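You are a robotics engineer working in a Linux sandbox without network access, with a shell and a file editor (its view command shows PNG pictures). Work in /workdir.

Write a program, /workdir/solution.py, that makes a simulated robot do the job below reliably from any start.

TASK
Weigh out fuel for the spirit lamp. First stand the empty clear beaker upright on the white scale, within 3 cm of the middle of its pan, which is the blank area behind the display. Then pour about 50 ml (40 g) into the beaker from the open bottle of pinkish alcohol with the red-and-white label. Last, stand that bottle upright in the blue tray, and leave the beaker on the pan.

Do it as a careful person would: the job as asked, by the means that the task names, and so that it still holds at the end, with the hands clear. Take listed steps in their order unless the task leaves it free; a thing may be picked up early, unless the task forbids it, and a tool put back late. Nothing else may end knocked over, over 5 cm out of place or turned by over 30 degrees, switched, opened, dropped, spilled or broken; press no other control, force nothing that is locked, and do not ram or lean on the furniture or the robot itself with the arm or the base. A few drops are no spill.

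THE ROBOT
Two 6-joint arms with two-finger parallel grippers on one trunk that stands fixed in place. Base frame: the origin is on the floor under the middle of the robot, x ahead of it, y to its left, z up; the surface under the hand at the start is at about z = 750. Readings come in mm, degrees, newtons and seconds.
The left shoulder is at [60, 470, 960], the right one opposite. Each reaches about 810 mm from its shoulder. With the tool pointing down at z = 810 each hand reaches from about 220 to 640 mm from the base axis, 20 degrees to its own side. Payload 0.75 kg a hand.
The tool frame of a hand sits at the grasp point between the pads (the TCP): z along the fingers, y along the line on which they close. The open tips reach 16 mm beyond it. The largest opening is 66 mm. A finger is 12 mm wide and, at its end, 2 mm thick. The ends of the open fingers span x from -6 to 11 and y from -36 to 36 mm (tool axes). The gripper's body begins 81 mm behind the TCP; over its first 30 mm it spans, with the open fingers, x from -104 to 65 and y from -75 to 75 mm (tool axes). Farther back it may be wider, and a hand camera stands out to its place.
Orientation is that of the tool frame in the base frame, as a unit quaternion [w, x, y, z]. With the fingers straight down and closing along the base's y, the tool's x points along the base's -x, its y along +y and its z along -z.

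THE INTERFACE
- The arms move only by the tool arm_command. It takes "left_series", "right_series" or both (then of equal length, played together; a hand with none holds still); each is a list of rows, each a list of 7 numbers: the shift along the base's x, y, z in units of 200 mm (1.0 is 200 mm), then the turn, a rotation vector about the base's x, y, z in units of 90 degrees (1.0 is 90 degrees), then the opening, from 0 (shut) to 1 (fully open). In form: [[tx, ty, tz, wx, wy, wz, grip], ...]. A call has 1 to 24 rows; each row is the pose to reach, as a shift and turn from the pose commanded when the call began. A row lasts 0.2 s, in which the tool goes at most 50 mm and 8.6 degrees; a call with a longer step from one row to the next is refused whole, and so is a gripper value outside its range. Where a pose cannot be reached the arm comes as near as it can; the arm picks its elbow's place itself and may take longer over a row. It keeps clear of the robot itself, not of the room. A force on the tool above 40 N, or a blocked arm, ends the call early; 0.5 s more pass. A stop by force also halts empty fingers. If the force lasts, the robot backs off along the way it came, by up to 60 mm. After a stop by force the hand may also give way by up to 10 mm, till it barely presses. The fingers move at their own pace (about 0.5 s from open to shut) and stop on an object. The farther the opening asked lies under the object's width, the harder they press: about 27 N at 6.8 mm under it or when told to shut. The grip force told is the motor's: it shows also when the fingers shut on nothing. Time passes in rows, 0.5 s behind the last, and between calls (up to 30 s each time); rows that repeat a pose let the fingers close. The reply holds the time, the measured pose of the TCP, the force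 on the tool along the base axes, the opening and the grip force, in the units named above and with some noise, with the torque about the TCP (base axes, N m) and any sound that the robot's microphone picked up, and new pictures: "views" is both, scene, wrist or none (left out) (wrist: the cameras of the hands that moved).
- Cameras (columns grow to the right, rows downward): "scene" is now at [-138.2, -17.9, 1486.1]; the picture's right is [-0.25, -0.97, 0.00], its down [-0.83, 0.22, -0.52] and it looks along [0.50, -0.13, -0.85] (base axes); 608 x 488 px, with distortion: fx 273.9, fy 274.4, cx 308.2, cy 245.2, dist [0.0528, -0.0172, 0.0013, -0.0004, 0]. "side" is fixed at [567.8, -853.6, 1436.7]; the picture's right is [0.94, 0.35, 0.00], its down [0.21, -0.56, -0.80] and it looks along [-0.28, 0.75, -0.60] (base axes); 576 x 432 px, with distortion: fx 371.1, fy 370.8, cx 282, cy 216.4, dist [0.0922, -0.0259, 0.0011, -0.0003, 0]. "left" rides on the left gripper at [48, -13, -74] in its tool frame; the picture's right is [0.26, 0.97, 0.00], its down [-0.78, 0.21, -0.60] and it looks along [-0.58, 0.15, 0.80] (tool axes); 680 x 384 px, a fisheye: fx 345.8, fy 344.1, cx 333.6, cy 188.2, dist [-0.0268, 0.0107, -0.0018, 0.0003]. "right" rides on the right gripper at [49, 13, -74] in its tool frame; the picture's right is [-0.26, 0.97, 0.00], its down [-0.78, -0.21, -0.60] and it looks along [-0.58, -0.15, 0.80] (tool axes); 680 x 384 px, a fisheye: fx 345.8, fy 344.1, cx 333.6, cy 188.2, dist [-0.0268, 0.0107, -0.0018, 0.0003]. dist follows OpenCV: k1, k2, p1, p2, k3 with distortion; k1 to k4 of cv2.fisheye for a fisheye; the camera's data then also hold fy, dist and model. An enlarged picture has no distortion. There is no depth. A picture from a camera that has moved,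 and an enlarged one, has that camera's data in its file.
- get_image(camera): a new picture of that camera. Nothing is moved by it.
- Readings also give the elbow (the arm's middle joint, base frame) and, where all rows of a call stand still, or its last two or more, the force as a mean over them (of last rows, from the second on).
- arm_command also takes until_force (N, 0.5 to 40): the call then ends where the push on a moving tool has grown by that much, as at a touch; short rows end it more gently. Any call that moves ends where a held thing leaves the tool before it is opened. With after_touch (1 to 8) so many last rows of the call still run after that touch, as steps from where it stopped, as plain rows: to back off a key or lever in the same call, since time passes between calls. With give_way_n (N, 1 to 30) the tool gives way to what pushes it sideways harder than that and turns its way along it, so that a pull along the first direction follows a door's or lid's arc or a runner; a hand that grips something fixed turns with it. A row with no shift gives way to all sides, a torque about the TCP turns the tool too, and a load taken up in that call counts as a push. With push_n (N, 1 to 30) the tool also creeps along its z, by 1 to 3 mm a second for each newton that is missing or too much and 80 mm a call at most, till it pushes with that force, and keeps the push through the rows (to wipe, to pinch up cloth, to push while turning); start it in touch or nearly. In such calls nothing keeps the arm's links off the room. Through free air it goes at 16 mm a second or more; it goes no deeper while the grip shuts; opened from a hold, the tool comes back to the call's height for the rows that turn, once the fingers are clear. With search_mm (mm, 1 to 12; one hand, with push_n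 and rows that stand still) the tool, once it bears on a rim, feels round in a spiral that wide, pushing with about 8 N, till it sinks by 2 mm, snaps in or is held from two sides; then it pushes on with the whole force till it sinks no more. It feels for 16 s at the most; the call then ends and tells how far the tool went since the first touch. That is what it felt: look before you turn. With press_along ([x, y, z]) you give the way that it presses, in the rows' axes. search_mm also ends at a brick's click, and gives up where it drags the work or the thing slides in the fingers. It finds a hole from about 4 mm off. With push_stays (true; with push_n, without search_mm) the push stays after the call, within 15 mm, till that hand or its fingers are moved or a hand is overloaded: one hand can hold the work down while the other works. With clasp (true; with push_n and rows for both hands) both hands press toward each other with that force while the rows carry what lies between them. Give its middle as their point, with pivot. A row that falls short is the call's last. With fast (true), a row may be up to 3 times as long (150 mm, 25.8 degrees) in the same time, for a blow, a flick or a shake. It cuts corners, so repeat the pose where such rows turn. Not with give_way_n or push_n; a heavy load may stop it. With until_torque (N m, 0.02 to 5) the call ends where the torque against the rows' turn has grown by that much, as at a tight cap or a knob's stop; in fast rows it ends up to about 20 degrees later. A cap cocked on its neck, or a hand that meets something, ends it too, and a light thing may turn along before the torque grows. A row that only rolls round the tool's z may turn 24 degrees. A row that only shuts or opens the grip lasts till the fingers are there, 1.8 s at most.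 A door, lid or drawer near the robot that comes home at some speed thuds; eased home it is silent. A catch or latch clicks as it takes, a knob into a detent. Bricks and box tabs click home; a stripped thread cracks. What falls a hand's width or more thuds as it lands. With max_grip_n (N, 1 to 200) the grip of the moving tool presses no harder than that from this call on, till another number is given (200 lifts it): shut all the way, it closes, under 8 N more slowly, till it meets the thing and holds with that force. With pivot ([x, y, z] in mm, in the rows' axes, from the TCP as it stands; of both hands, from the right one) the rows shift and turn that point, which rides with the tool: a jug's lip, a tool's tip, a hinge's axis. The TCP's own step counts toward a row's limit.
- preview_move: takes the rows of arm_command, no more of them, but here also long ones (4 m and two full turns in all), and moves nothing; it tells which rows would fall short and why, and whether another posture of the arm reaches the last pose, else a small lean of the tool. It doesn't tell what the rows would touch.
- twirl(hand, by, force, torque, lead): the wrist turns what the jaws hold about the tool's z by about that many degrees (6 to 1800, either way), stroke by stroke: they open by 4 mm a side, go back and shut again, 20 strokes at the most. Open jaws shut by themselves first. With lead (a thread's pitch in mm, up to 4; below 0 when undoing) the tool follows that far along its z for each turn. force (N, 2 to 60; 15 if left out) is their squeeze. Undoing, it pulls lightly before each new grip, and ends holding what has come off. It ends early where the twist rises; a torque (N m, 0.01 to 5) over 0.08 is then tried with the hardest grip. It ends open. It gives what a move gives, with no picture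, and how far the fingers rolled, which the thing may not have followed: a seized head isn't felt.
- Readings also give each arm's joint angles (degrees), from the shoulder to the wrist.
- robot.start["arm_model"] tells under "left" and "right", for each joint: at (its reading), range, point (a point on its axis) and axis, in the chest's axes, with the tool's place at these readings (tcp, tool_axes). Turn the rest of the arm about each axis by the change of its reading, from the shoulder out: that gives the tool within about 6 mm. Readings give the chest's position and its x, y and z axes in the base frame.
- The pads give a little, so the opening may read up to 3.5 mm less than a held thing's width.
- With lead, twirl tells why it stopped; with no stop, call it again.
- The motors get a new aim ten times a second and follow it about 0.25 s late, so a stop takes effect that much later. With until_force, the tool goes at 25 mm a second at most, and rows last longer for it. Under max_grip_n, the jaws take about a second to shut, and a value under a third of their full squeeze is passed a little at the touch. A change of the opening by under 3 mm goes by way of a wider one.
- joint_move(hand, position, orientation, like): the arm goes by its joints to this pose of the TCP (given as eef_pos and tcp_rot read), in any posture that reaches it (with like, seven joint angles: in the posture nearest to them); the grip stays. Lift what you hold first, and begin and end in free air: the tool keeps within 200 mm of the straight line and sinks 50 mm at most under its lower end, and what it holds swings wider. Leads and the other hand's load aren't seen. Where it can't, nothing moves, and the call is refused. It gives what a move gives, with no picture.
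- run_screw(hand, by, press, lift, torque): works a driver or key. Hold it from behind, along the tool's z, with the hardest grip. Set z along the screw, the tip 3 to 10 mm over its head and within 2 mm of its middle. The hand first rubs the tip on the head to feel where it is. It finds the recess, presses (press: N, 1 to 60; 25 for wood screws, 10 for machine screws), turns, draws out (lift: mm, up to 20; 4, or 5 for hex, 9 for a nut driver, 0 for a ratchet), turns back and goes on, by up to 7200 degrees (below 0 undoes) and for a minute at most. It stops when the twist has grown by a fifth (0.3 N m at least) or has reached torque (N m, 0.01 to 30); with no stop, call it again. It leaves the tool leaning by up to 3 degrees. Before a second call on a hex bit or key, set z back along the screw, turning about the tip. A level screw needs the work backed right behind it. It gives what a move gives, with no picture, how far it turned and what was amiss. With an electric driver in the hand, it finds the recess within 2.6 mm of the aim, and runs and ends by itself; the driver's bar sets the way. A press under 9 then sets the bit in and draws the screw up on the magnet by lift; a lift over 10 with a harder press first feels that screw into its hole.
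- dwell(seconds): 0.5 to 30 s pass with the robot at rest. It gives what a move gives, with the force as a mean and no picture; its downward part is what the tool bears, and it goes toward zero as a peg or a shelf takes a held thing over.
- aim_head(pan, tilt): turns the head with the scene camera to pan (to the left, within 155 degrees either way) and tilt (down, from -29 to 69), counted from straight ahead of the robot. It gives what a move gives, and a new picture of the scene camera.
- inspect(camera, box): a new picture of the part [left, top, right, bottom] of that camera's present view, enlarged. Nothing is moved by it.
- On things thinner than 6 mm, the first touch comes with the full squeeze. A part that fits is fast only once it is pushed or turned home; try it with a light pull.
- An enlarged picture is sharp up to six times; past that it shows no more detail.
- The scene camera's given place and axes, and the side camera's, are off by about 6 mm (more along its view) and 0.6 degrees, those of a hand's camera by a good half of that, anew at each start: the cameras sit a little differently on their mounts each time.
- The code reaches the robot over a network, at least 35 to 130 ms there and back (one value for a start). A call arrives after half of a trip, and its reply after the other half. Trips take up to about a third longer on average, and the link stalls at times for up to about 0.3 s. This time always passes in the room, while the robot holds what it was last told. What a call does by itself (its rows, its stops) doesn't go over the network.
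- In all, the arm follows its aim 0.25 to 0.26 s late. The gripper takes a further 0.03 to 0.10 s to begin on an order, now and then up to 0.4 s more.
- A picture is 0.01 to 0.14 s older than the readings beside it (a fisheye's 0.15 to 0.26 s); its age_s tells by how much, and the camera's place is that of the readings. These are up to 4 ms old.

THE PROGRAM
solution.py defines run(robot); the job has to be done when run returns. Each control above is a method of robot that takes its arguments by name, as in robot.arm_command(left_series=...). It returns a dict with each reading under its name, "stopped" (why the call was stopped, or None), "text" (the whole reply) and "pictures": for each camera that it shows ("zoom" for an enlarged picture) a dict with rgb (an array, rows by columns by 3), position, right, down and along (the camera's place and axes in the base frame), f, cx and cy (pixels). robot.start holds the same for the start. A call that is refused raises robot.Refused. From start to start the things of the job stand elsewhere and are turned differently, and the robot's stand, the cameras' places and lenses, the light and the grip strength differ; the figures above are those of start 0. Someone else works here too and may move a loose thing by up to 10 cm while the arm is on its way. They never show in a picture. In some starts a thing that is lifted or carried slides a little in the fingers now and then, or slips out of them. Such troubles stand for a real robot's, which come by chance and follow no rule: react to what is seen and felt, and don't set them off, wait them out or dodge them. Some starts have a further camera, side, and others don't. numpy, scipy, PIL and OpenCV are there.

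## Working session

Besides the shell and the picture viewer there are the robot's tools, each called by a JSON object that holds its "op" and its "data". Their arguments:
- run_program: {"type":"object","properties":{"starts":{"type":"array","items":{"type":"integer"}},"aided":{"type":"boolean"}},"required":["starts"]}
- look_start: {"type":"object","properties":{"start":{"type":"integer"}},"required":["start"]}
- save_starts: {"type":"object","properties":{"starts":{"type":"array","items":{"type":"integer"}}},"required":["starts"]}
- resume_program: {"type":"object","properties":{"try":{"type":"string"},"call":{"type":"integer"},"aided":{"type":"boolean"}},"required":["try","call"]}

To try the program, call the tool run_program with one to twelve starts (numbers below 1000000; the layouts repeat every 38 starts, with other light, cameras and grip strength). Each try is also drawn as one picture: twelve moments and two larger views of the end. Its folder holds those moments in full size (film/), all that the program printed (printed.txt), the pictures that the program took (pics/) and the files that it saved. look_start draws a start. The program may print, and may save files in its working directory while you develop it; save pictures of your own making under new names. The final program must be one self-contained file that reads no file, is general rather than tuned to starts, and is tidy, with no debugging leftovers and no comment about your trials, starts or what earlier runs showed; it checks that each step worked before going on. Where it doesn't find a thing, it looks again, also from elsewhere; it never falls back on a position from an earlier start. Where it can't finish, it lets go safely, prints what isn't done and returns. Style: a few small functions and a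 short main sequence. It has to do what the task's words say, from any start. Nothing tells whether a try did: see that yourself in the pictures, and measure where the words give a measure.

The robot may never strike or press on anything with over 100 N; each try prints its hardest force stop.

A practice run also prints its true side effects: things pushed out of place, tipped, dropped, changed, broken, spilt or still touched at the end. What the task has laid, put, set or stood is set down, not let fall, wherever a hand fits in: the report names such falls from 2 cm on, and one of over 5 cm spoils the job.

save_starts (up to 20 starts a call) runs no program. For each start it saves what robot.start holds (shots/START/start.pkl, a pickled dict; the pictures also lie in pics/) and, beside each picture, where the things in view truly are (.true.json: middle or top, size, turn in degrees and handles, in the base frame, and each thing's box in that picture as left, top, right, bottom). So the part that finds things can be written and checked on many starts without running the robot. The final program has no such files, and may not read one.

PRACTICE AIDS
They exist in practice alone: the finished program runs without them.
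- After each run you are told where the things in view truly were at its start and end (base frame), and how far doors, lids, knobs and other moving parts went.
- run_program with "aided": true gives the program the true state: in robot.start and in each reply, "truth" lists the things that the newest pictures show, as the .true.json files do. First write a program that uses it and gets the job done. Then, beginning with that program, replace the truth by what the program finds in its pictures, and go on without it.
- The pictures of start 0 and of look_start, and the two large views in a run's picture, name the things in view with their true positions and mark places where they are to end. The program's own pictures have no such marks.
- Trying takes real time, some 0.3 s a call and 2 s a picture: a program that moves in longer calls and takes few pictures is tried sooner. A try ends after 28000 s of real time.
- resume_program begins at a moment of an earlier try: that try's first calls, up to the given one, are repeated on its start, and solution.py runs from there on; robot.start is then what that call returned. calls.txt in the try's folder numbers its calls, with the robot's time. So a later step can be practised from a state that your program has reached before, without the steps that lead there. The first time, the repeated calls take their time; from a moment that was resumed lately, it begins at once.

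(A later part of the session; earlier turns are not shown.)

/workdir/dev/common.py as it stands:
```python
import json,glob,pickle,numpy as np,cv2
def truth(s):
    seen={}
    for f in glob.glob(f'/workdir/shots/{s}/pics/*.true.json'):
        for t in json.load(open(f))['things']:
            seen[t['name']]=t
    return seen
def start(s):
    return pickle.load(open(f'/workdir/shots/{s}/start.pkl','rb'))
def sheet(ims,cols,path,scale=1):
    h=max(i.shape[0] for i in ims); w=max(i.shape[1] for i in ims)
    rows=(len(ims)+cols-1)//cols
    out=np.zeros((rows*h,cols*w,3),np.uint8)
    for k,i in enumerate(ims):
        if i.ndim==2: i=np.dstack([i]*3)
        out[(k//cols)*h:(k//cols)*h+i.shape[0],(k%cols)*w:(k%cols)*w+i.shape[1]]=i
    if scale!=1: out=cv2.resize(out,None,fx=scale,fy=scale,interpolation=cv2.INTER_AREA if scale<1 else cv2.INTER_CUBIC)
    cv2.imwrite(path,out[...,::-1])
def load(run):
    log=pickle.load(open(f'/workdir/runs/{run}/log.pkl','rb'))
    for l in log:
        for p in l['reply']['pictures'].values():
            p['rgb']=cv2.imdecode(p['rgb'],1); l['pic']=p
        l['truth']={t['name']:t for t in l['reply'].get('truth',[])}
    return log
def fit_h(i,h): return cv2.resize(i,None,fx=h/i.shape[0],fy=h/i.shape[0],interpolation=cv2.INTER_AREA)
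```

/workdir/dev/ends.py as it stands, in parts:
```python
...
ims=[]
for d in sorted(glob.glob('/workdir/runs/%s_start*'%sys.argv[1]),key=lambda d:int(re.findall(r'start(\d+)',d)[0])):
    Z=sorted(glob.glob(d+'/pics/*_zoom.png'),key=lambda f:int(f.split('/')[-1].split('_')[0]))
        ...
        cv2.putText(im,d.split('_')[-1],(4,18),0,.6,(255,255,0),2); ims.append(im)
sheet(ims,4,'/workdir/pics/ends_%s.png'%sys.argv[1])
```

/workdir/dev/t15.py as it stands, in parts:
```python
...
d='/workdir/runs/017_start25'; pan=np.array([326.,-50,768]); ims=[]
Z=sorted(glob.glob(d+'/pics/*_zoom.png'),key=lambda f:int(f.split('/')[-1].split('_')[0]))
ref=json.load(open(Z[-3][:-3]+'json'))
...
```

{"op": "run_program", "data": {"starts": [151,62,64,59,63,69,83,85,71,79,91,86], "aided": false}}

```text
start 151: the program ran to its end; ended at 187 s after 195 calls; force stops 0; side effects: none; picture: runs/027_start151/film.png
truly, at the start (base frame, mm): water beaker middle [504.0, 198.0, 798.0], turned 33.0 degrees; kitchen scale pan top [430.0, -50.0, 768.0], turned -90.0 degrees; alcohol bottle middle [345.0, -210.0, 829.0], turned -148.0 degrees; finished tray top [505.0, -241.0, 754.0], turned 25.0 degrees; kitchen scale tare button middle [326.0, -105.0, 769.0], slid to -0.0 (shut 0.0, open 2.0); kitchen scale middle [412.0, -50.0, 759.0], turned -90.0 degrees; blue job tray middle [505.0, -241.0, 765.0], turned 25.0 degrees; green mixing bowl middle [592.0, 60.0, 788.0], turned -90.0 degrees; plaster mixing spatula middle [645.0, -59.0, 755.0], turned -28.0 degrees
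truly, at the end (base frame, mm): water beaker middle [424.0, -56.0, 816.0], turned 1.0 degrees; kitchen scale pan top [430.0, -50.0, 768.0], turned -90.0 degrees; alcohol bottle middle [507.0, -239.0, 833.0], turned -143.0 degrees; finished tray top [505.0, -241.0, 754.0], turned 25.0 degrees; yellow note middle [742.0, -632.0, 1027.0], turned -90.0 degrees; white plastic dish middle [755.0, -614.0, 1067.0], turned -90.0 degrees; blue job tray middle [505.0, -241.0, 765.0], turned 25.0 degrees; black phone middle [763.0, -480.0, 829.0], turned -46.0 degrees; beige note middle [743.0, -747.0, 1012.0], turned -90.0 degrees; grey phone stand middle [759.0, -591.0, 766.0], turned -96.0 degrees; cream note middle [735.0, -828.0, 1012.0], turned -90.0 degrees
truly, parts that move: kitchen scale tare button slides from 0 (shut) to 2 (open) mm: -0 at the start, -0 to -0 on the way, -0 at the end; articulator upper arm turns from 0 (shut) to 115 (open) degrees: -0 at the start, -0 to -0 on the way, -0 at the end; top bench drawer unit drawer slides from 0 (shut) to 495 (open) mm: 0 at the start, 0 to 0 on the way, 0 at the end; second bench drawer unit drawer slides from 0 (shut) to 495 (open) mm: 0 at the start, 0 to 0 on the way, 0 at the end
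the beaker is not where the left hand expects it
Done: 40 g poured.

start 62: the program ran to its end; ended at 209 s after 222 calls; force stops 0; side effects: none; picture: runs/027_start62/film.png
truly, at the start (base frame, mm): water beaker middle [494.0, 144.0, 798.0], turned 95.0 degrees; kitchen scale pan top [418.0, -118.0, 768.0], turned -90.0 degrees; alcohol bottle middle [377.0, -306.0, 829.0], turned -13.0 degrees; finished tray top [515.0, -322.0, 754.0], turned -165.0 degrees; kitchen scale tare button middle [314.0, -173.0, 769.0], slid to -0.0 (shut 0.0, open 2.0); kitchen scale middle [400.0, -118.0, 759.0], turned -90.0 degrees; blue job tray middle [515.0, -322.0, 765.0], turned -165.0 degrees; plaster mixing spatula middle [633.0, -127.0, 755.0], turned -28.0 degrees; green mixing bowl middle [580.0, -8.0, 788.0], turned -90.0 degrees; black phone middle [713.0, -380.0, 829.0], turned -46.0 degrees
truly, at the end (base frame, mm): water beaker middle [419.0, -113.0, 816.0], turned 48.0 degrees; kitchen scale pan top [418.0, -118.0, 768.0], turned -90.0 degrees; alcohol bottle middle [513.0, -320.0, 833.0], turned -15.0 degrees; finished tray top [515.0, -322.0, 754.0], turned -165.0 degrees; yellow note middle [692.0, -532.0, 1027.0], turned -90.0 degrees; white plastic dish middle [705.0, -514.0, 1067.0], turned -90.0 degrees; beige note middle [693.0, -647.0, 1012.0], turned -90.0 degrees; blue job tray middle [515.0, -322.0, 765.0], turned -165.0 degrees; cream note middle [685.0, -728.0, 1012.0], turned -90.0 degrees; black phone middle [713.0, -380.0, 829.0], turned -46.0 degrees; mint cast with wax rim middle [582.0, -738.0, 766.0], turned -88.0 degrees; grey phone stand middle [708.0, -491.0, 766.0], turned -96.0 degrees; tooth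 case lid middle [700.0, -658.0, 780.0], turned to -0.0 degrees (shut 0.0, open 150.0); tooth case middle [700.0, -658.0, 772.0], turned -86.0 degrees; yellow study cast middle [787.0, -630.0, 1074.0], turned -100.0 degrees; grinding bur middle [665.0, -733.0, 786.0], turned 149.0 degrees
truly, parts that move: kitchen scale tare button slides from 0 (shut) to 2 (open) mm: -0 at the start, -0 to -0 on the way, -0 at the end; articulator upper arm turns from 0 (shut) to 115 (open) degrees: -0 at the start, -0 to -0 on the way, -0 at the end; top bench drawer unit drawer slides from 0 (shut) to 495 (open) mm: 0 at the start, 0 to 0 on the way, 0 at the end; tooth case lid turns from 0 (shut) to 150 (open) degrees: -0 at the start, -0 to -0 on the way, -0 at the end
Done: 39 g poured.

start 64: the program ran to its end; ended at 207 s after 213 calls; force stops 0; side effects: none; picture: runs/027_start64/film.png
truly, at the start (base frame, mm): water beaker middle [445.0, 162.0, 798.0], turned 128.0 degrees; kitchen scale pan top [418.0, -136.0, 768.0], turned -90.0 degrees; alcohol bottle middle [492.0, -287.0, 829.0], turned -72.0 degrees; finished tray top [537.0, -487.0, 754.0], turned 127.0 degrees; kitchen scale middle [400.0, -136.0, 759.0], turned -90.0 degrees; kitchen scale tare button middle [314.0, -191.0, 769.0], slid to -0.0 (shut 0.0, open 2.0); green mixing bowl middle [580.0, -26.0, 788.0], turned -90.0 degrees
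truly, at the end (base frame, mm): water beaker middle [422.0, -137.0, 816.0], turned 85.0 degrees; kitchen scale pan top [418.0, -136.0, 768.0], turned -90.0 degrees; alcohol bottle middle [535.0, -482.0, 833.0], turned -76.0 degrees; finished tray top [537.0, -487.0, 754.0], turned 127.0 degrees; blue job tray middle [537.0, -487.0, 765.0], turned 127.0 degrees; yellow note middle [692.0, -582.0, 1027.0], turned -90.0 degrees; white plastic dish middle [705.0, -564.0, 1067.0], turned -90.0 degrees; beige note middle [693.0, -697.0, 1012.0], turned -90.0 degrees; black phone middle [713.0, -430.0, 829.0], turned -46.0 degrees; cream note middle [685.0, -778.0, 1012.0], turned -90.0 degrees; grey phone stand middle [708.0, -541.0, 766.0], turned -96.0 degrees; kitchen scale tare button middle [314.0, -191.0, 769.0], slid to -0.0 (shut 0.0, open 2.0); mint cast with wax rim middle [582.0, -788.0, 766.0], turned -88.0 degrees; yellow study cast middle [787.0, -680.0, 1074.0], turned -100.0 degrees; bagged cast middle [751.0, -625.0, 796.0], turned 60.0 degrees; tooth case lid middle [700.0, -708.0, 780.0], turned to -0.0 degrees (shut 0.0, open 150.0)
truly, parts that move: kitchen scale tare button slides from 0 (shut) to 2 (open) mm: -0 at the start, -0 to -0 on the way, -0 at the end; articulator upper arm turns from 0 (shut) to 115 (open) degrees: -0 at the start, -0 to -0 on the way, -0 at the end; top bench drawer unit drawer slides from 0 (shut) to 495 (open) mm: 0 at the start, 0 to 0 on the way, 0 at the end; second bench drawer unit drawer slides from 0 (shut) to 495 (open) mm: 0 at the start, 0 to 0 on the way, 0 at the end; tooth case lid turns from 0 (shut) to 150 (open) degrees: -0 at the start, -0 to -0 on the way, -0 at the end; tooth case lid turns from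 0 (shut) to 150 (open) degrees: -0 at the start, -0 to -0 on the way, -0 at the end; tooth case lid turns from 0 (shut) to 150 (open) degrees: -0 at the start, -0 to -0 on the way, -0 at the end
Done: 41 g poured.

start 59: the program ran to its end; ended at 193 s after 192 calls; force stops 0; side effects: none; picture: runs/027_start59/film.png
truly, at the start (base frame, mm): water beaker middle [423.0, 123.0, 798.0], turned -148.0 degrees; kitchen scale pan top [418.0, -84.0, 768.0], turned -90.0 degrees; alcohol bottle middle [317.0, -340.0, 829.0], turned 126.0 degrees; finished tray top [663.0, -308.0, 754.0], turned 115.0 degrees; kitchen scale tare button middle [314.0, -139.0, 769.0], slid to -0.0 (shut 0.0, open 2.0); kitchen scale middle [400.0, -84.0, 759.0], turned -90.0 degrees; green mixing bowl middle [580.0, 26.0, 788.0], turned -90.0 degrees
truly, at the end (base frame, mm): water beaker middle [426.0, -83.0, 816.0], turned -153.0 degrees; kitchen scale pan top [418.0, -84.0, 768.0], turned -90.0 degrees; alcohol bottle middle [662.0, -305.0, 833.0], turned 96.0 degrees; finished tray top [663.0, -308.0, 754.0], turned 115.0 degrees; yellow note middle [692.0, -632.0, 1027.0], turned -90.0 degrees; white plastic dish middle [705.0, -614.0, 1067.0], turned -90.0 degrees; black phone middle [713.0, -480.0, 829.0], turned -46.0 degrees; beige note middle [693.0, -747.0, 1012.0], turned -90.0 degrees; grey phone stand middle [709.0, -591.0, 766.0], turned -96.0 degrees; blue job tray middle [663.0, -308.0, 765.0], turned 115.0 degrees; cream note middle [685.0, -828.0, 1012.0], turned -90.0 degrees; bagged cast middle [751.0, -675.0, 796.0], turned 60.0 degrees; yellow study cast middle [787.0, -730.0, 1074.0], turned -100.0 degrees; tooth case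 lid middle [700.0, -758.0, 780.0], turned to -0.0 degrees (shut 0.0, open 150.0); mint cast with wax rim middle [583.0, -837.0, 766.0], turned -88.0 degrees; bagged cast middle [743.0, -684.0, 765.0], turned -70.0 degrees
truly, parts that move: kitchen scale tare button slides from 0 (shut) to 2 (open) mm: -0 at the start, -0 to -0 on the way, -0 at the end; articulator upper arm turns from 0 (shut) to 115 (open) degrees: -0 at the start, -0 to -0 on the way, -0 at the end; top bench drawer unit drawer slides from 0 (shut) to 495 (open) mm: 0 at the start, 0 to 0 on the way, 0 at the end; tooth case lid turns from 0 (shut) to 150 (open) degrees: -0 at the start, -0 to -0 on the way, -0 at the end
the beaker is not where the left hand expects it
Done: 39 g poured.

start 63: the program ran to its end; ended at 171 s after 178 calls; force stops 0; side effects: none; picture: runs/027_start63/film.png
truly, at the start (base frame, mm): water beaker middle [286.0, 154.0, 798.0], turned 106.0 degrees; kitchen scale pan top [326.0, -50.0, 768.0], turned -90.0 degrees; alcohol bottle middle [306.0, -235.0, 829.0], turned -72.0 degrees; finished tray top [412.0, -396.0, 754.0], turned -162.0 degrees; kitchen scale middle [308.0, -50.0, 759.0], turned -90.0 degrees; kitchen scale tare button middle [222.0, -105.0, 769.0], slid to -0.0 (shut 0.0, open 2.0); green mixing bowl middle [488.0, 60.0, 788.0], turned -90.0 degrees; blue job tray middle [412.0, -396.0, 765.0], turned -162.0 degrees; plaster mixing spatula middle [541.0, -59.0, 755.0], turned -28.0 degrees; articulator upper arm middle [609.0, 110.0, 804.0], turned to -0.0 degrees (shut 0.0, open 115.0); blue bottle cap middle [658.0, -150.0, 758.0], turned -90.0 degrees; brass hinge articulator middle [623.0, 110.0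, 785.0], turned -90.0 degrees
truly, at the end (base frame, mm): water beaker middle [333.0, -50.0, 816.0], turned 98.0 degrees; kitchen scale pan top [326.0, -50.0, 768.0], turned -90.0 degrees; alcohol bottle middle [413.0, -392.0, 833.0], turned -94.0 degrees; finished tray top [412.0, -396.0, 754.0], turned -162.0 degrees; blue job tray middle [412.0, -396.0, 765.0], turned -162.0 degrees; yellow note middle [692.0, -632.0, 1027.0], turned -90.0 degrees; white plastic dish middle [705.0, -614.0, 1067.0], turned -90.0 degrees; black phone middle [713.0, -480.0, 829.0], turned -46.0 degrees; beige note middle [693.0, -747.0, 1012.0], turned -90.0 degrees; grey phone stand middle [709.0, -591.0, 766.0], turned -96.0 degrees; cream note middle [685.0, -828.0, 1012.0], turned -90.0 degrees; bagged cast middle [751.0, -675.0, 796.0], turned 60.0 degrees; yellow study cast middle [787.0, -730.0, 1074.0], turned -100.0 degrees; pair of casts in bite middle [796.0, -536.0, 780.0], turned -14.0 degrees
truly, parts that move: kitchen scale tare button slides from 0 (shut) to 2 (open) mm: -0 at the start, -0 to -0 on the way, -0 at the end; articulator upper arm turns from 0 (shut) to 115 (open) degrees: -0 at the start, -0 to -0 on the way, -0 at the end; top bench drawer unit drawer slides from 0 (shut) to 495 (open) mm: 0 at the start, 0 to 0 on the way, 0 at the end; second bench drawer unit drawer slides from 0 (shut) to 495 (open) mm: 0 at the start, 0 to 0 on the way, 0 at the end
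Done: 40 g poured.

start 69: the program ran to its end; ended at 171 s after 178 calls; force stops 0; side effects: none; picture: runs/027_start69/film.png
truly, at the start (base frame, mm): water beaker middle [408.0, 306.0, 798.0], turned -136.0 degrees; kitchen scale pan top [418.0, 16.0, 768.0], turned -90.0 degrees; alcohol bottle middle [386.0, -244.0, 829.0], turned 56.0 degrees; finished tray top [616.0, -221.0, 754.0], turned -164.0 degrees; kitchen scale tare button middle [314.0, -39.0, 769.0], slid to -0.0 (shut 0.0, open 2.0); kitchen scale middle [400.0, 16.0, 759.0], turned -90.0 degrees; green mixing bowl middle [580.0, 126.0, 788.0], turned -90.0 degrees; articulator upper arm middle [701.0, 176.0, 804.0], turned to -0.0 degrees (shut 0.0, open 115.0); plaster mixing spatula middle [633.0, 7.0, 755.0], turned -28.0 degrees; top bench drawer unit drawer middle [499.0, 150.0, 636.0], slid to 0.0 (shut 0.0, open 495.0)
truly, at the end (base frame, mm): water beaker middle [422.0, 16.0, 816.0], turned -165.0 degrees; kitchen scale pan top [418.0, 16.0, 768.0], turned -90.0 degrees; alcohol bottle middle [614.0, -219.0, 833.0], turned 65.0 degrees; finished tray top [616.0, -221.0, 754.0], turned -164.0 degrees; yellow note middle [692.0, -532.0, 1027.0], turned -90.0 degrees; white plastic dish middle [705.0, -514.0, 1067.0], turned -90.0 degrees; beige note middle [693.0, -647.0, 1012.0], turned -90.0 degrees; cream note middle [685.0, -728.0, 1012.0], turned -90.0 degrees; black phone middle [713.0, -380.0, 829.0], turned -46.0 degrees; mint cast with wax rim middle [582.0, -738.0, 766.0], turned -88.0 degrees; grey phone stand middle [708.0, -491.0, 766.0], turned -96.0 degrees; tooth case lid middle [700.0, -658.0, 780.0], turned to -0.0 degrees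 (shut 0.0, open 150.0); tooth case middle [700.0, -658.0, 772.0], turned -86.0 degrees; bagged cast middle [751.0, -575.0, 796.0], turned 60.0 degrees; yellow study cast middle [787.0, -630.0, 1074.0], turned -100.0 degrees; grinding bur middle [665.0, -733.0, 786.0], turned 149.0 degrees
truly, parts that move: kitchen scale tare button slides from 0 (shut) to 2 (open) mm: -0 at the start, -0 to -0 on the way, -0 at the end; articulator upper arm turns from 0 (shut) to 115 (open) degrees: -0 at the start, -0 to -0 on the way, -0 at the end; top bench drawer unit drawer slides from 0 (shut) to 495 (open) mm: 0 at the start, 0 to 0 on the way, 0 at the end; tooth case lid turns from 0 (shut) to 150 (open) degrees: -0 at the start, -0 to -0 on the way, -0 at the end
Done: 39 g poured.

start 83: the program ran to its end; ended at 216 s after 215 calls; force stops 0; side effects: none; picture: runs/027_start83/film.png
truly, at the start (base frame, mm): water beaker middle [488.0, 109.0, 798.0], turned 130.0 degrees; kitchen scale pan top [468.0, -91.0, 768.0], turned -90.0 degrees; alcohol bottle middle [343.0, -286.0, 829.0], turned -75.0 degrees; finished tray top [603.0, -403.0, 754.0], turned 178.0 degrees; kitchen scale tare button middle [364.0, -146.0, 769.0], slid to -0.0 (shut 0.0, open 2.0); kitchen scale middle [450.0, -91.0, 759.0], turned -90.0 degrees; green mixing bowl middle [630.0, 19.0, 788.0], turned -90.0 degrees
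truly, at the end (base frame, mm): water beaker middle [474.0, -98.0, 816.0], turned 116.0 degrees; kitchen scale pan top [468.0, -91.0, 768.0], turned -90.0 degrees; alcohol bottle middle [605.0, -402.0, 833.0], turned -97.0 degrees; finished tray top [603.0, -403.0, 754.0], turned 178.0 degrees; yellow note middle [742.0, -582.0, 1027.0], turned -90.0 degrees; blue job tray middle [603.0, -403.0, 765.0], turned 178.0 degrees; white plastic dish middle [755.0, -564.0, 1067.0], turned -90.0 degrees; beige note middle [743.0, -697.0, 1012.0], turned -90.0 degrees; black phone middle [763.0, -430.0, 829.0], turned -46.0 degrees; cream note middle [735.0, -778.0, 1012.0], turned -90.0 degrees; mint cast with wax rim middle [632.0, -788.0, 766.0], turned -88.0 degrees; grey phone stand middle [758.0, -541.0, 766.0], turned -96.0 degrees; kitchen scale tare button middle [364.0, -146.0, 769.0], slid to -0.0 (shut 0.0, open 2.0)
truly, parts that move: kitchen scale tare button slides from 0 (shut) to 2 (open) mm: -0 at the start, -0 to -0 on the way, -0 at the end; articulator upper arm turns from 0 (shut) to 115 (open) degrees: -0 at the start, -0 to -0 on the way, -0 at the end; top bench drawer unit drawer slides from 0 (shut) to 495 (open) mm: 0 at the start, 0 to 0 on the way, 0 at the end; second bench drawer unit drawer slides from 0 (shut) to 495 (open) mm: 0 at the start, 0 to 0 on the way, 0 at the end; tooth case lid turns from 0 (shut) to 150 (open) degrees: -0 at the start, -0 to -0 on the way, -0 at the end
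Done: 39 g poured.

start 85: the program ran to its end; ended at 220 s after 217 calls; force stops 0; side effects: none; picture: runs/027_start85/film.png
truly, at the start (base frame, mm): water beaker middle [475.0, 140.0, 798.0], turned 81.0 degrees; kitchen scale pan top [418.0, -138.0, 768.0], turned -90.0 degrees; alcohol bottle middle [348.0, -354.0, 829.0], turned -65.0 degrees; finished tray top [540.0, -373.0, 754.0], turned 171.0 degrees; kitchen scale tare button middle [314.0, -193.0, 769.0], slid to -0.0 (shut 0.0, open 2.0); kitchen scale middle [400.0, -138.0, 759.0], turned -90.0 degrees; blue job tray middle [540.0, -373.0, 765.0], turned 171.0 degrees; green mixing bowl middle [580.0, -28.0, 788.0], turned -90.0 degrees; plaster mixing spatula middle [633.0, -147.0, 755.0], turned -28.0 degrees
truly, at the end (base frame, mm): water beaker middle [423.0, -137.0, 816.0], turned 38.0 degrees; kitchen scale pan top [418.0, -138.0, 768.0], turned -90.0 degrees; alcohol bottle middle [539.0, -370.0, 833.0], turned -74.0 degrees; finished tray top [540.0, -373.0, 754.0], turned 171.0 degrees; yellow note middle [692.0, -632.0, 1027.0], turned -90.0 degrees; white plastic dish middle [705.0, -614.0, 1067.0], turned -90.0 degrees; blue job tray middle [540.0, -373.0, 765.0], turned 171.0 degrees; black phone middle [713.0, -480.0, 829.0], turned -46.0 degrees; beige note middle [693.0, -747.0, 1012.0], turned -90.0 degrees; grey phone stand middle [709.0, -591.0, 766.0], turned -96.0 degrees; kitchen scale tare button middle [314.0, -193.0, 769.0], slid to -0.0 (shut 0.0, open 2.0); cream note middle [685.0, -828.0, 1012.0], turned -90.0 degrees; bagged cast middle [751.0, -675.0, 796.0], turned 60.0 degrees; yellow study cast middle [787.0, -730.0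, 1074.0], turned -100.0 degrees; tooth case lid middle [700.0, -758.0, 780.0], turned to -0.0 degrees (shut 0.0, open 150.0); mint cast with wax rim middle [583.0, -837.0, 766.0], turned -88.0 degrees
truly, parts that move: kitchen scale tare button slides from 0 (shut) to 2 (open) mm: -0 at the start, -0 to -0 on the way, -0 at the end; articulator upper arm turns from 0 (shut) to 115 (open) degrees: -0 at the start, -0 to -0 on the way, -0 at the end; top bench drawer unit drawer slides from 0 (shut) to 495 (open) mm: 0 at the start, 0 to 0 on the way, 0 at the end; tooth case lid turns from 0 (shut) to 150 (open) degrees: -0 at the start, -0 to -0 on the way, -0 at the end
Done: 39 g poured.

start 71: the program ran to its end; ended at 169 s after 179 calls; force stops 0; side effects: none; picture: runs/027_start71/film.png
truly, at the start (base frame, mm): water beaker middle [375.0, 211.0, 798.0], turned 99.0 degrees; kitchen scale pan top [414.0, 0.0, 768.0], turned -90.0 degrees; alcohol bottle middle [316.0, -321.0, 829.0], turned -16.0 degrees; finished tray top [474.0, -178.0, 754.0], turned -4.0 degrees; kitchen scale tare button middle [310.0, -55.0, 769.0], slid to -0.0 (shut 0.0, open 2.0); kitchen scale middle [396.0, 0.0, 759.0], turned -90.0 degrees; blue job tray middle [474.0, -178.0, 765.0], turned -4.0 degrees; green mixing bowl middle [576.0, 110.0, 788.0], turned -90.0 degrees; plaster mixing spatula middle [629.0, -9.0, 755.0], turned -28.0 degrees
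truly, at the end (base frame, mm): water beaker middle [411.0, 0.0, 816.0], turned 83.0 degrees; kitchen scale pan top [414.0, 0.0, 768.0], turned -90.0 degrees; alcohol bottle middle [474.0, -174.0, 833.0], turned -16.0 degrees; finished tray top [474.0, -178.0, 754.0], turned -4.0 degrees; yellow note middle [742.0, -582.0, 1027.0], turned -90.0 degrees; white plastic dish middle [755.0, -564.0, 1067.0], turned -90.0 degrees; beige note middle [743.0, -697.0, 1012.0], turned -90.0 degrees; black phone middle [763.0, -430.0, 829.0], turned -46.0 degrees; cream note middle [735.0, -778.0, 1012.0], turned -90.0 degrees; blue job tray middle [474.0, -178.0, 765.0], turned -4.0 degrees; grey phone stand middle [759.0, -541.0, 766.0], turned -96.0 degrees; mint cast with wax rim middle [633.0, -787.0, 766.0], turned -88.0 degrees; tooth case lid middle [750.0, -708.0, 780.0], turned to -0.0 degrees (shut 0.0, open 150.0)
truly, parts that move: kitchen scale tare button slides from 0 (shut) to 2 (open) mm: -0 at the start, -0 to -0 on the way, -0 at the end; articulator upper arm turns from 0 (shut) to 115 (open) degrees: -0 at the start, -0 to -0 on the way, -0 at the end; top bench drawer unit drawer slides from 0 (shut) to 495 (open) mm: 0 at the start, 0 to 0 on the way, 0 at the end; second bench drawer unit drawer slides from 0 (shut) to 495 (open) mm: 0 at the start, 0 to 0 on the way, 0 at the end; tooth case lid turns from 0 (shut) to 150 (open) degrees: -0 at the start, -0 to -0 on the way, -0 at the end
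Done: 41 g poured.

start 79: the program ran to its end; ended at 185 s after 187 calls; force stops 0; side effects: none; picture: runs/027_start79/film.png
truly, at the start (base frame, mm): water beaker middle [317.0, 262.0, 798.0], turned -3.0 degrees; kitchen scale pan top [418.0, 18.0, 768.0], turned -90.0 degrees; alcohol bottle middle [385.0, -244.0, 829.0], turned -9.0 degrees; finished tray top [529.0, -221.0, 754.0], turned 26.0 degrees; kitchen scale tare button middle [314.0, -37.0, 769.0], slid to -0.0 (shut 0.0, open 2.0); kitchen scale middle [400.0, 18.0, 759.0], turned -90.0 degrees; blue job tray middle [529.0, -221.0, 765.0], turned 26.0 degrees; green mixing bowl middle [580.0, 128.0, 788.0], turned -90.0 degrees; plaster mixing spatula middle [633.0, 9.0, 755.0], turned -28.0 degrees
truly, at the end (base frame, mm): water beaker middle [419.0, 16.0, 816.0], turned -25.0 degrees; kitchen scale pan top [418.0, 18.0, 768.0], turned -90.0 degrees; alcohol bottle middle [526.0, -217.0, 833.0], turned 7.0 degrees; finished tray top [529.0, -221.0, 754.0], turned 26.0 degrees; yellow note middle [692.0, -632.0, 1027.0], turned -90.0 degrees; white plastic dish middle [705.0, -614.0, 1067.0], turned -90.0 degrees; black phone middle [713.0, -480.0, 829.0], turned -46.0 degrees; beige note middle [693.0, -747.0, 1012.0], turned -90.0 degrees; grey phone stand middle [709.0, -591.0, 766.0], turned -96.0 degrees; blue job tray middle [529.0, -221.0, 765.0], turned 26.0 degrees; cream note middle [685.0, -828.0, 1012.0], turned -90.0 degrees; bagged cast middle [751.0, -675.0, 796.0], turned 60.0 degrees; tooth case lid middle [700.0, -758.0, 780.0], turned to -0.0 degrees (shut 0.0, open 150.0); yellow study cast middle [787.0, -730.0, 1074.0], turned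 -100.0 degrees; bagged cast middle [743.0, -684.0, 765.0], turned -70.0 degrees; pair of casts in bite middle [796.0, -536.0, 780.0], turned -14.0 degrees
truly, parts that move: kitchen scale tare button slides from 0 (shut) to 2 (open) mm: -0 at the start, -0 to -0 on the way, -0 at the end; top bench drawer unit drawer slides from 0 (shut) to 495 (open) mm: 0 at the start, 0 to 0 on the way, 0 at the end; articulator upper arm turns from 0 (shut) to 115 (open) degrees: -0 at the start, -0 to -0 on the way, -0 at the end; tooth case lid turns from 0 (shut) to 150 (open) degrees: -0 at the start, -0 to -0 on the way, -0 at the end
the beaker is not where the left hand expects it
Done: 40 g poured.

start 91: the program ran to its end; ended at 190 s after 194 calls; force stops 0; side effects: none; picture: runs/027_start91/film.png
truly, at the start (base frame, mm): water beaker middle [382.0, 144.0, 798.0], turned -2.0 degrees; kitchen scale pan top [336.0, 0.0, 768.0], turned -90.0 degrees; alcohol bottle middle [307.0, -170.0, 829.0], turned 61.0 degrees; finished tray top [550.0, -314.0, 754.0], turned -47.0 degrees; kitchen scale middle [318.0, 0.0, 759.0], turned -90.0 degrees; kitchen scale tare button middle [232.0, -55.0, 769.0], slid to -0.0 (shut 0.0, open 2.0); green mixing bowl middle [498.0, 110.0, 788.0], turned -90.0 degrees; plaster mixing spatula middle [551.0, -9.0, 755.0], turned -28.0 degrees; blue job tray middle [550.0, -314.0, 765.0], turned -47.0 degrees; articulator upper arm middle [619.0, 160.0, 804.0], turned to -0.0 degrees (shut 0.0, open 115.0)
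truly, at the end (base frame, mm): water beaker middle [338.0, -3.0, 816.0], turned -29.0 degrees; kitchen scale pan top [336.0, 0.0, 768.0], turned -90.0 degrees; alcohol bottle middle [549.0, -311.0, 833.0], turned 38.0 degrees; finished tray top [550.0, -314.0, 754.0], turned -47.0 degrees; yellow note middle [692.0, -582.0, 1027.0], turned -90.0 degrees; white plastic dish middle [705.0, -564.0, 1067.0], turned -90.0 degrees; beige note middle [693.0, -697.0, 1012.0], turned -90.0 degrees; blue job tray middle [550.0, -314.0, 765.0], turned -47.0 degrees; black phone middle [713.0, -430.0, 829.0], turned -46.0 degrees; cream note middle [685.0, -778.0, 1012.0], turned -90.0 degrees; grey phone stand middle [709.0, -541.0, 766.0], turned -96.0 degrees; mint cast with wax rim middle [583.0, -787.0, 766.0], turned -88.0 degrees; bagged cast middle [751.0, -625.0, 796.0], turned 60.0 degrees; yellow study cast middle [787.0, -680.0, 1074.0], turned -100.0 degrees; tooth case lid middle [700.0, -708.0, 780.0], turned to -0.0 degrees (shut 0.0, open 150.0); tooth case middle [700.0, -708.0, 772.0], turned -86.0 degrees
truly, parts that move: kitchen scale tare button slides from 0 (shut) to 2 (open) mm: -0 at the start, -0 to -0 on the way, -0 at the end; articulator upper arm turns from 0 (shut) to 115 (open) degrees: -0 at the start, -0 to -0 on the way, -0 at the end; top bench drawer unit drawer slides from 0 (shut) to 495 (open) mm: 0 at the start, 0 to 0 on the way, 0 at the end; tooth case lid turns from 0 (shut) to 150 (open) degrees: -0 at the start, -0 to -0 on the way, -0 at the end
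the beaker is not where the left hand expects it
Done: 39 g poured.

start 86: the program ran to its end; ended at 226 s after 217 calls; force stops 0; side effects: none; picture: runs/027_start86/film.png
truly, at the start (base frame, mm): water beaker middle [414.0, 122.0, 798.0], turned 110.0 degrees; kitchen scale pan top [418.0, -104.0, 768.0], turned -90.0 degrees; alcohol bottle middle [286.0, -245.0, 829.0], turned 52.0 degrees; finished tray top [519.0, -381.0, 754.0], turned -77.0 degrees; kitchen scale tare button middle [314.0, -159.0, 769.0], slid to -0.0 (shut 0.0, open 2.0); kitchen scale middle [400.0, -104.0, 759.0], turned -90.0 degrees; green mixing bowl middle [580.0, 6.0, 788.0], turned -90.0 degrees
truly, at the end (base frame, mm): water beaker middle [421.0, -102.0, 816.0], turned 88.0 degrees; kitchen scale pan top [418.0, -104.0, 768.0], turned -90.0 degrees; alcohol bottle middle [521.0, -381.0, 833.0], turned 19.0 degrees; finished tray top [519.0, -381.0, 754.0], turned -77.0 degrees; yellow note middle [692.0, -582.0, 1027.0], turned -90.0 degrees; blue job tray middle [519.0, -381.0, 765.0], turned -77.0 degrees; white plastic dish middle [705.0, -564.0, 1067.0], turned -90.0 degrees; beige note middle [693.0, -697.0, 1012.0], turned -90.0 degrees; black phone middle [713.0, -430.0, 829.0], turned -46.0 degrees; grey phone stand middle [709.0, -541.0, 766.0], turned -96.0 degrees; cream note middle [685.0, -778.0, 1012.0], turned -90.0 degrees; bagged cast middle [751.0, -625.0, 796.0], turned 60.0 degrees; mint cast with wax rim middle [583.0, -787.0, 766.0], turned -88.0 degrees; yellow study cast middle [787.0, -680.0, 1074.0], turned -100.0 degrees; tooth case lid middle [700.0, -708.0, 780.0], turned to -0.0 degrees (shut 0.0,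 open 150.0); tooth case middle [700.0, -708.0, 772.0], turned -86.0 degrees
truly, parts that move: kitchen scale tare button slides from 0 (shut) to 2 (open) mm: -0 at the start, -0 to -0 on the way, -0 at the end; articulator upper arm turns from 0 (shut) to 115 (open) degrees: -0 at the start, -0 to -0 on the way, -0 at the end; tooth case lid turns from 0 (shut) to 150 (open) degrees: -0 at the start, -0 to -0 on the way, -0 at the end
Done: 41 g poured.
```

```bash
cd /workdir/dev; cat > ends2.py <<'E'
"""python3 ends2.py RUN : the last picture of the display and the last of the bottle, for each start"""
import glob,sys,re,cv2,numpy as np
from common import sheet
ims=[]
for d in sorted(glob.glob('/workdir/runs/%s_start*'%sys.argv[1]),key=lambda d:int(re.findall(r'start(\d+)',d)[0])):
    Z=sorted(glob.glob(d+'/pics/*_zoom.png'),key=lambda f:int(f.split('/')[-1].split('_')[0]))
    last=[cv2.imread(f)[...,::-1] for f in Z[-6:]]
    disp=max(last,key=lambda im:(im.min(-1)>170).mean())
    for im in (disp,last[-1]):
        im=cv2.resize(im,(250,200),interpolation=cv2.INTER_AREA).copy()
        cv2.putText(im,d.split('_')[-1],(4,16),0,.5,(255,255,0),2); ims.append(im)
sheet(ims,6,'/workdir/pics/ends_%s.png'%sys.argv[1])
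E
python3 ends2.py 027
```

```text
(no output)
```

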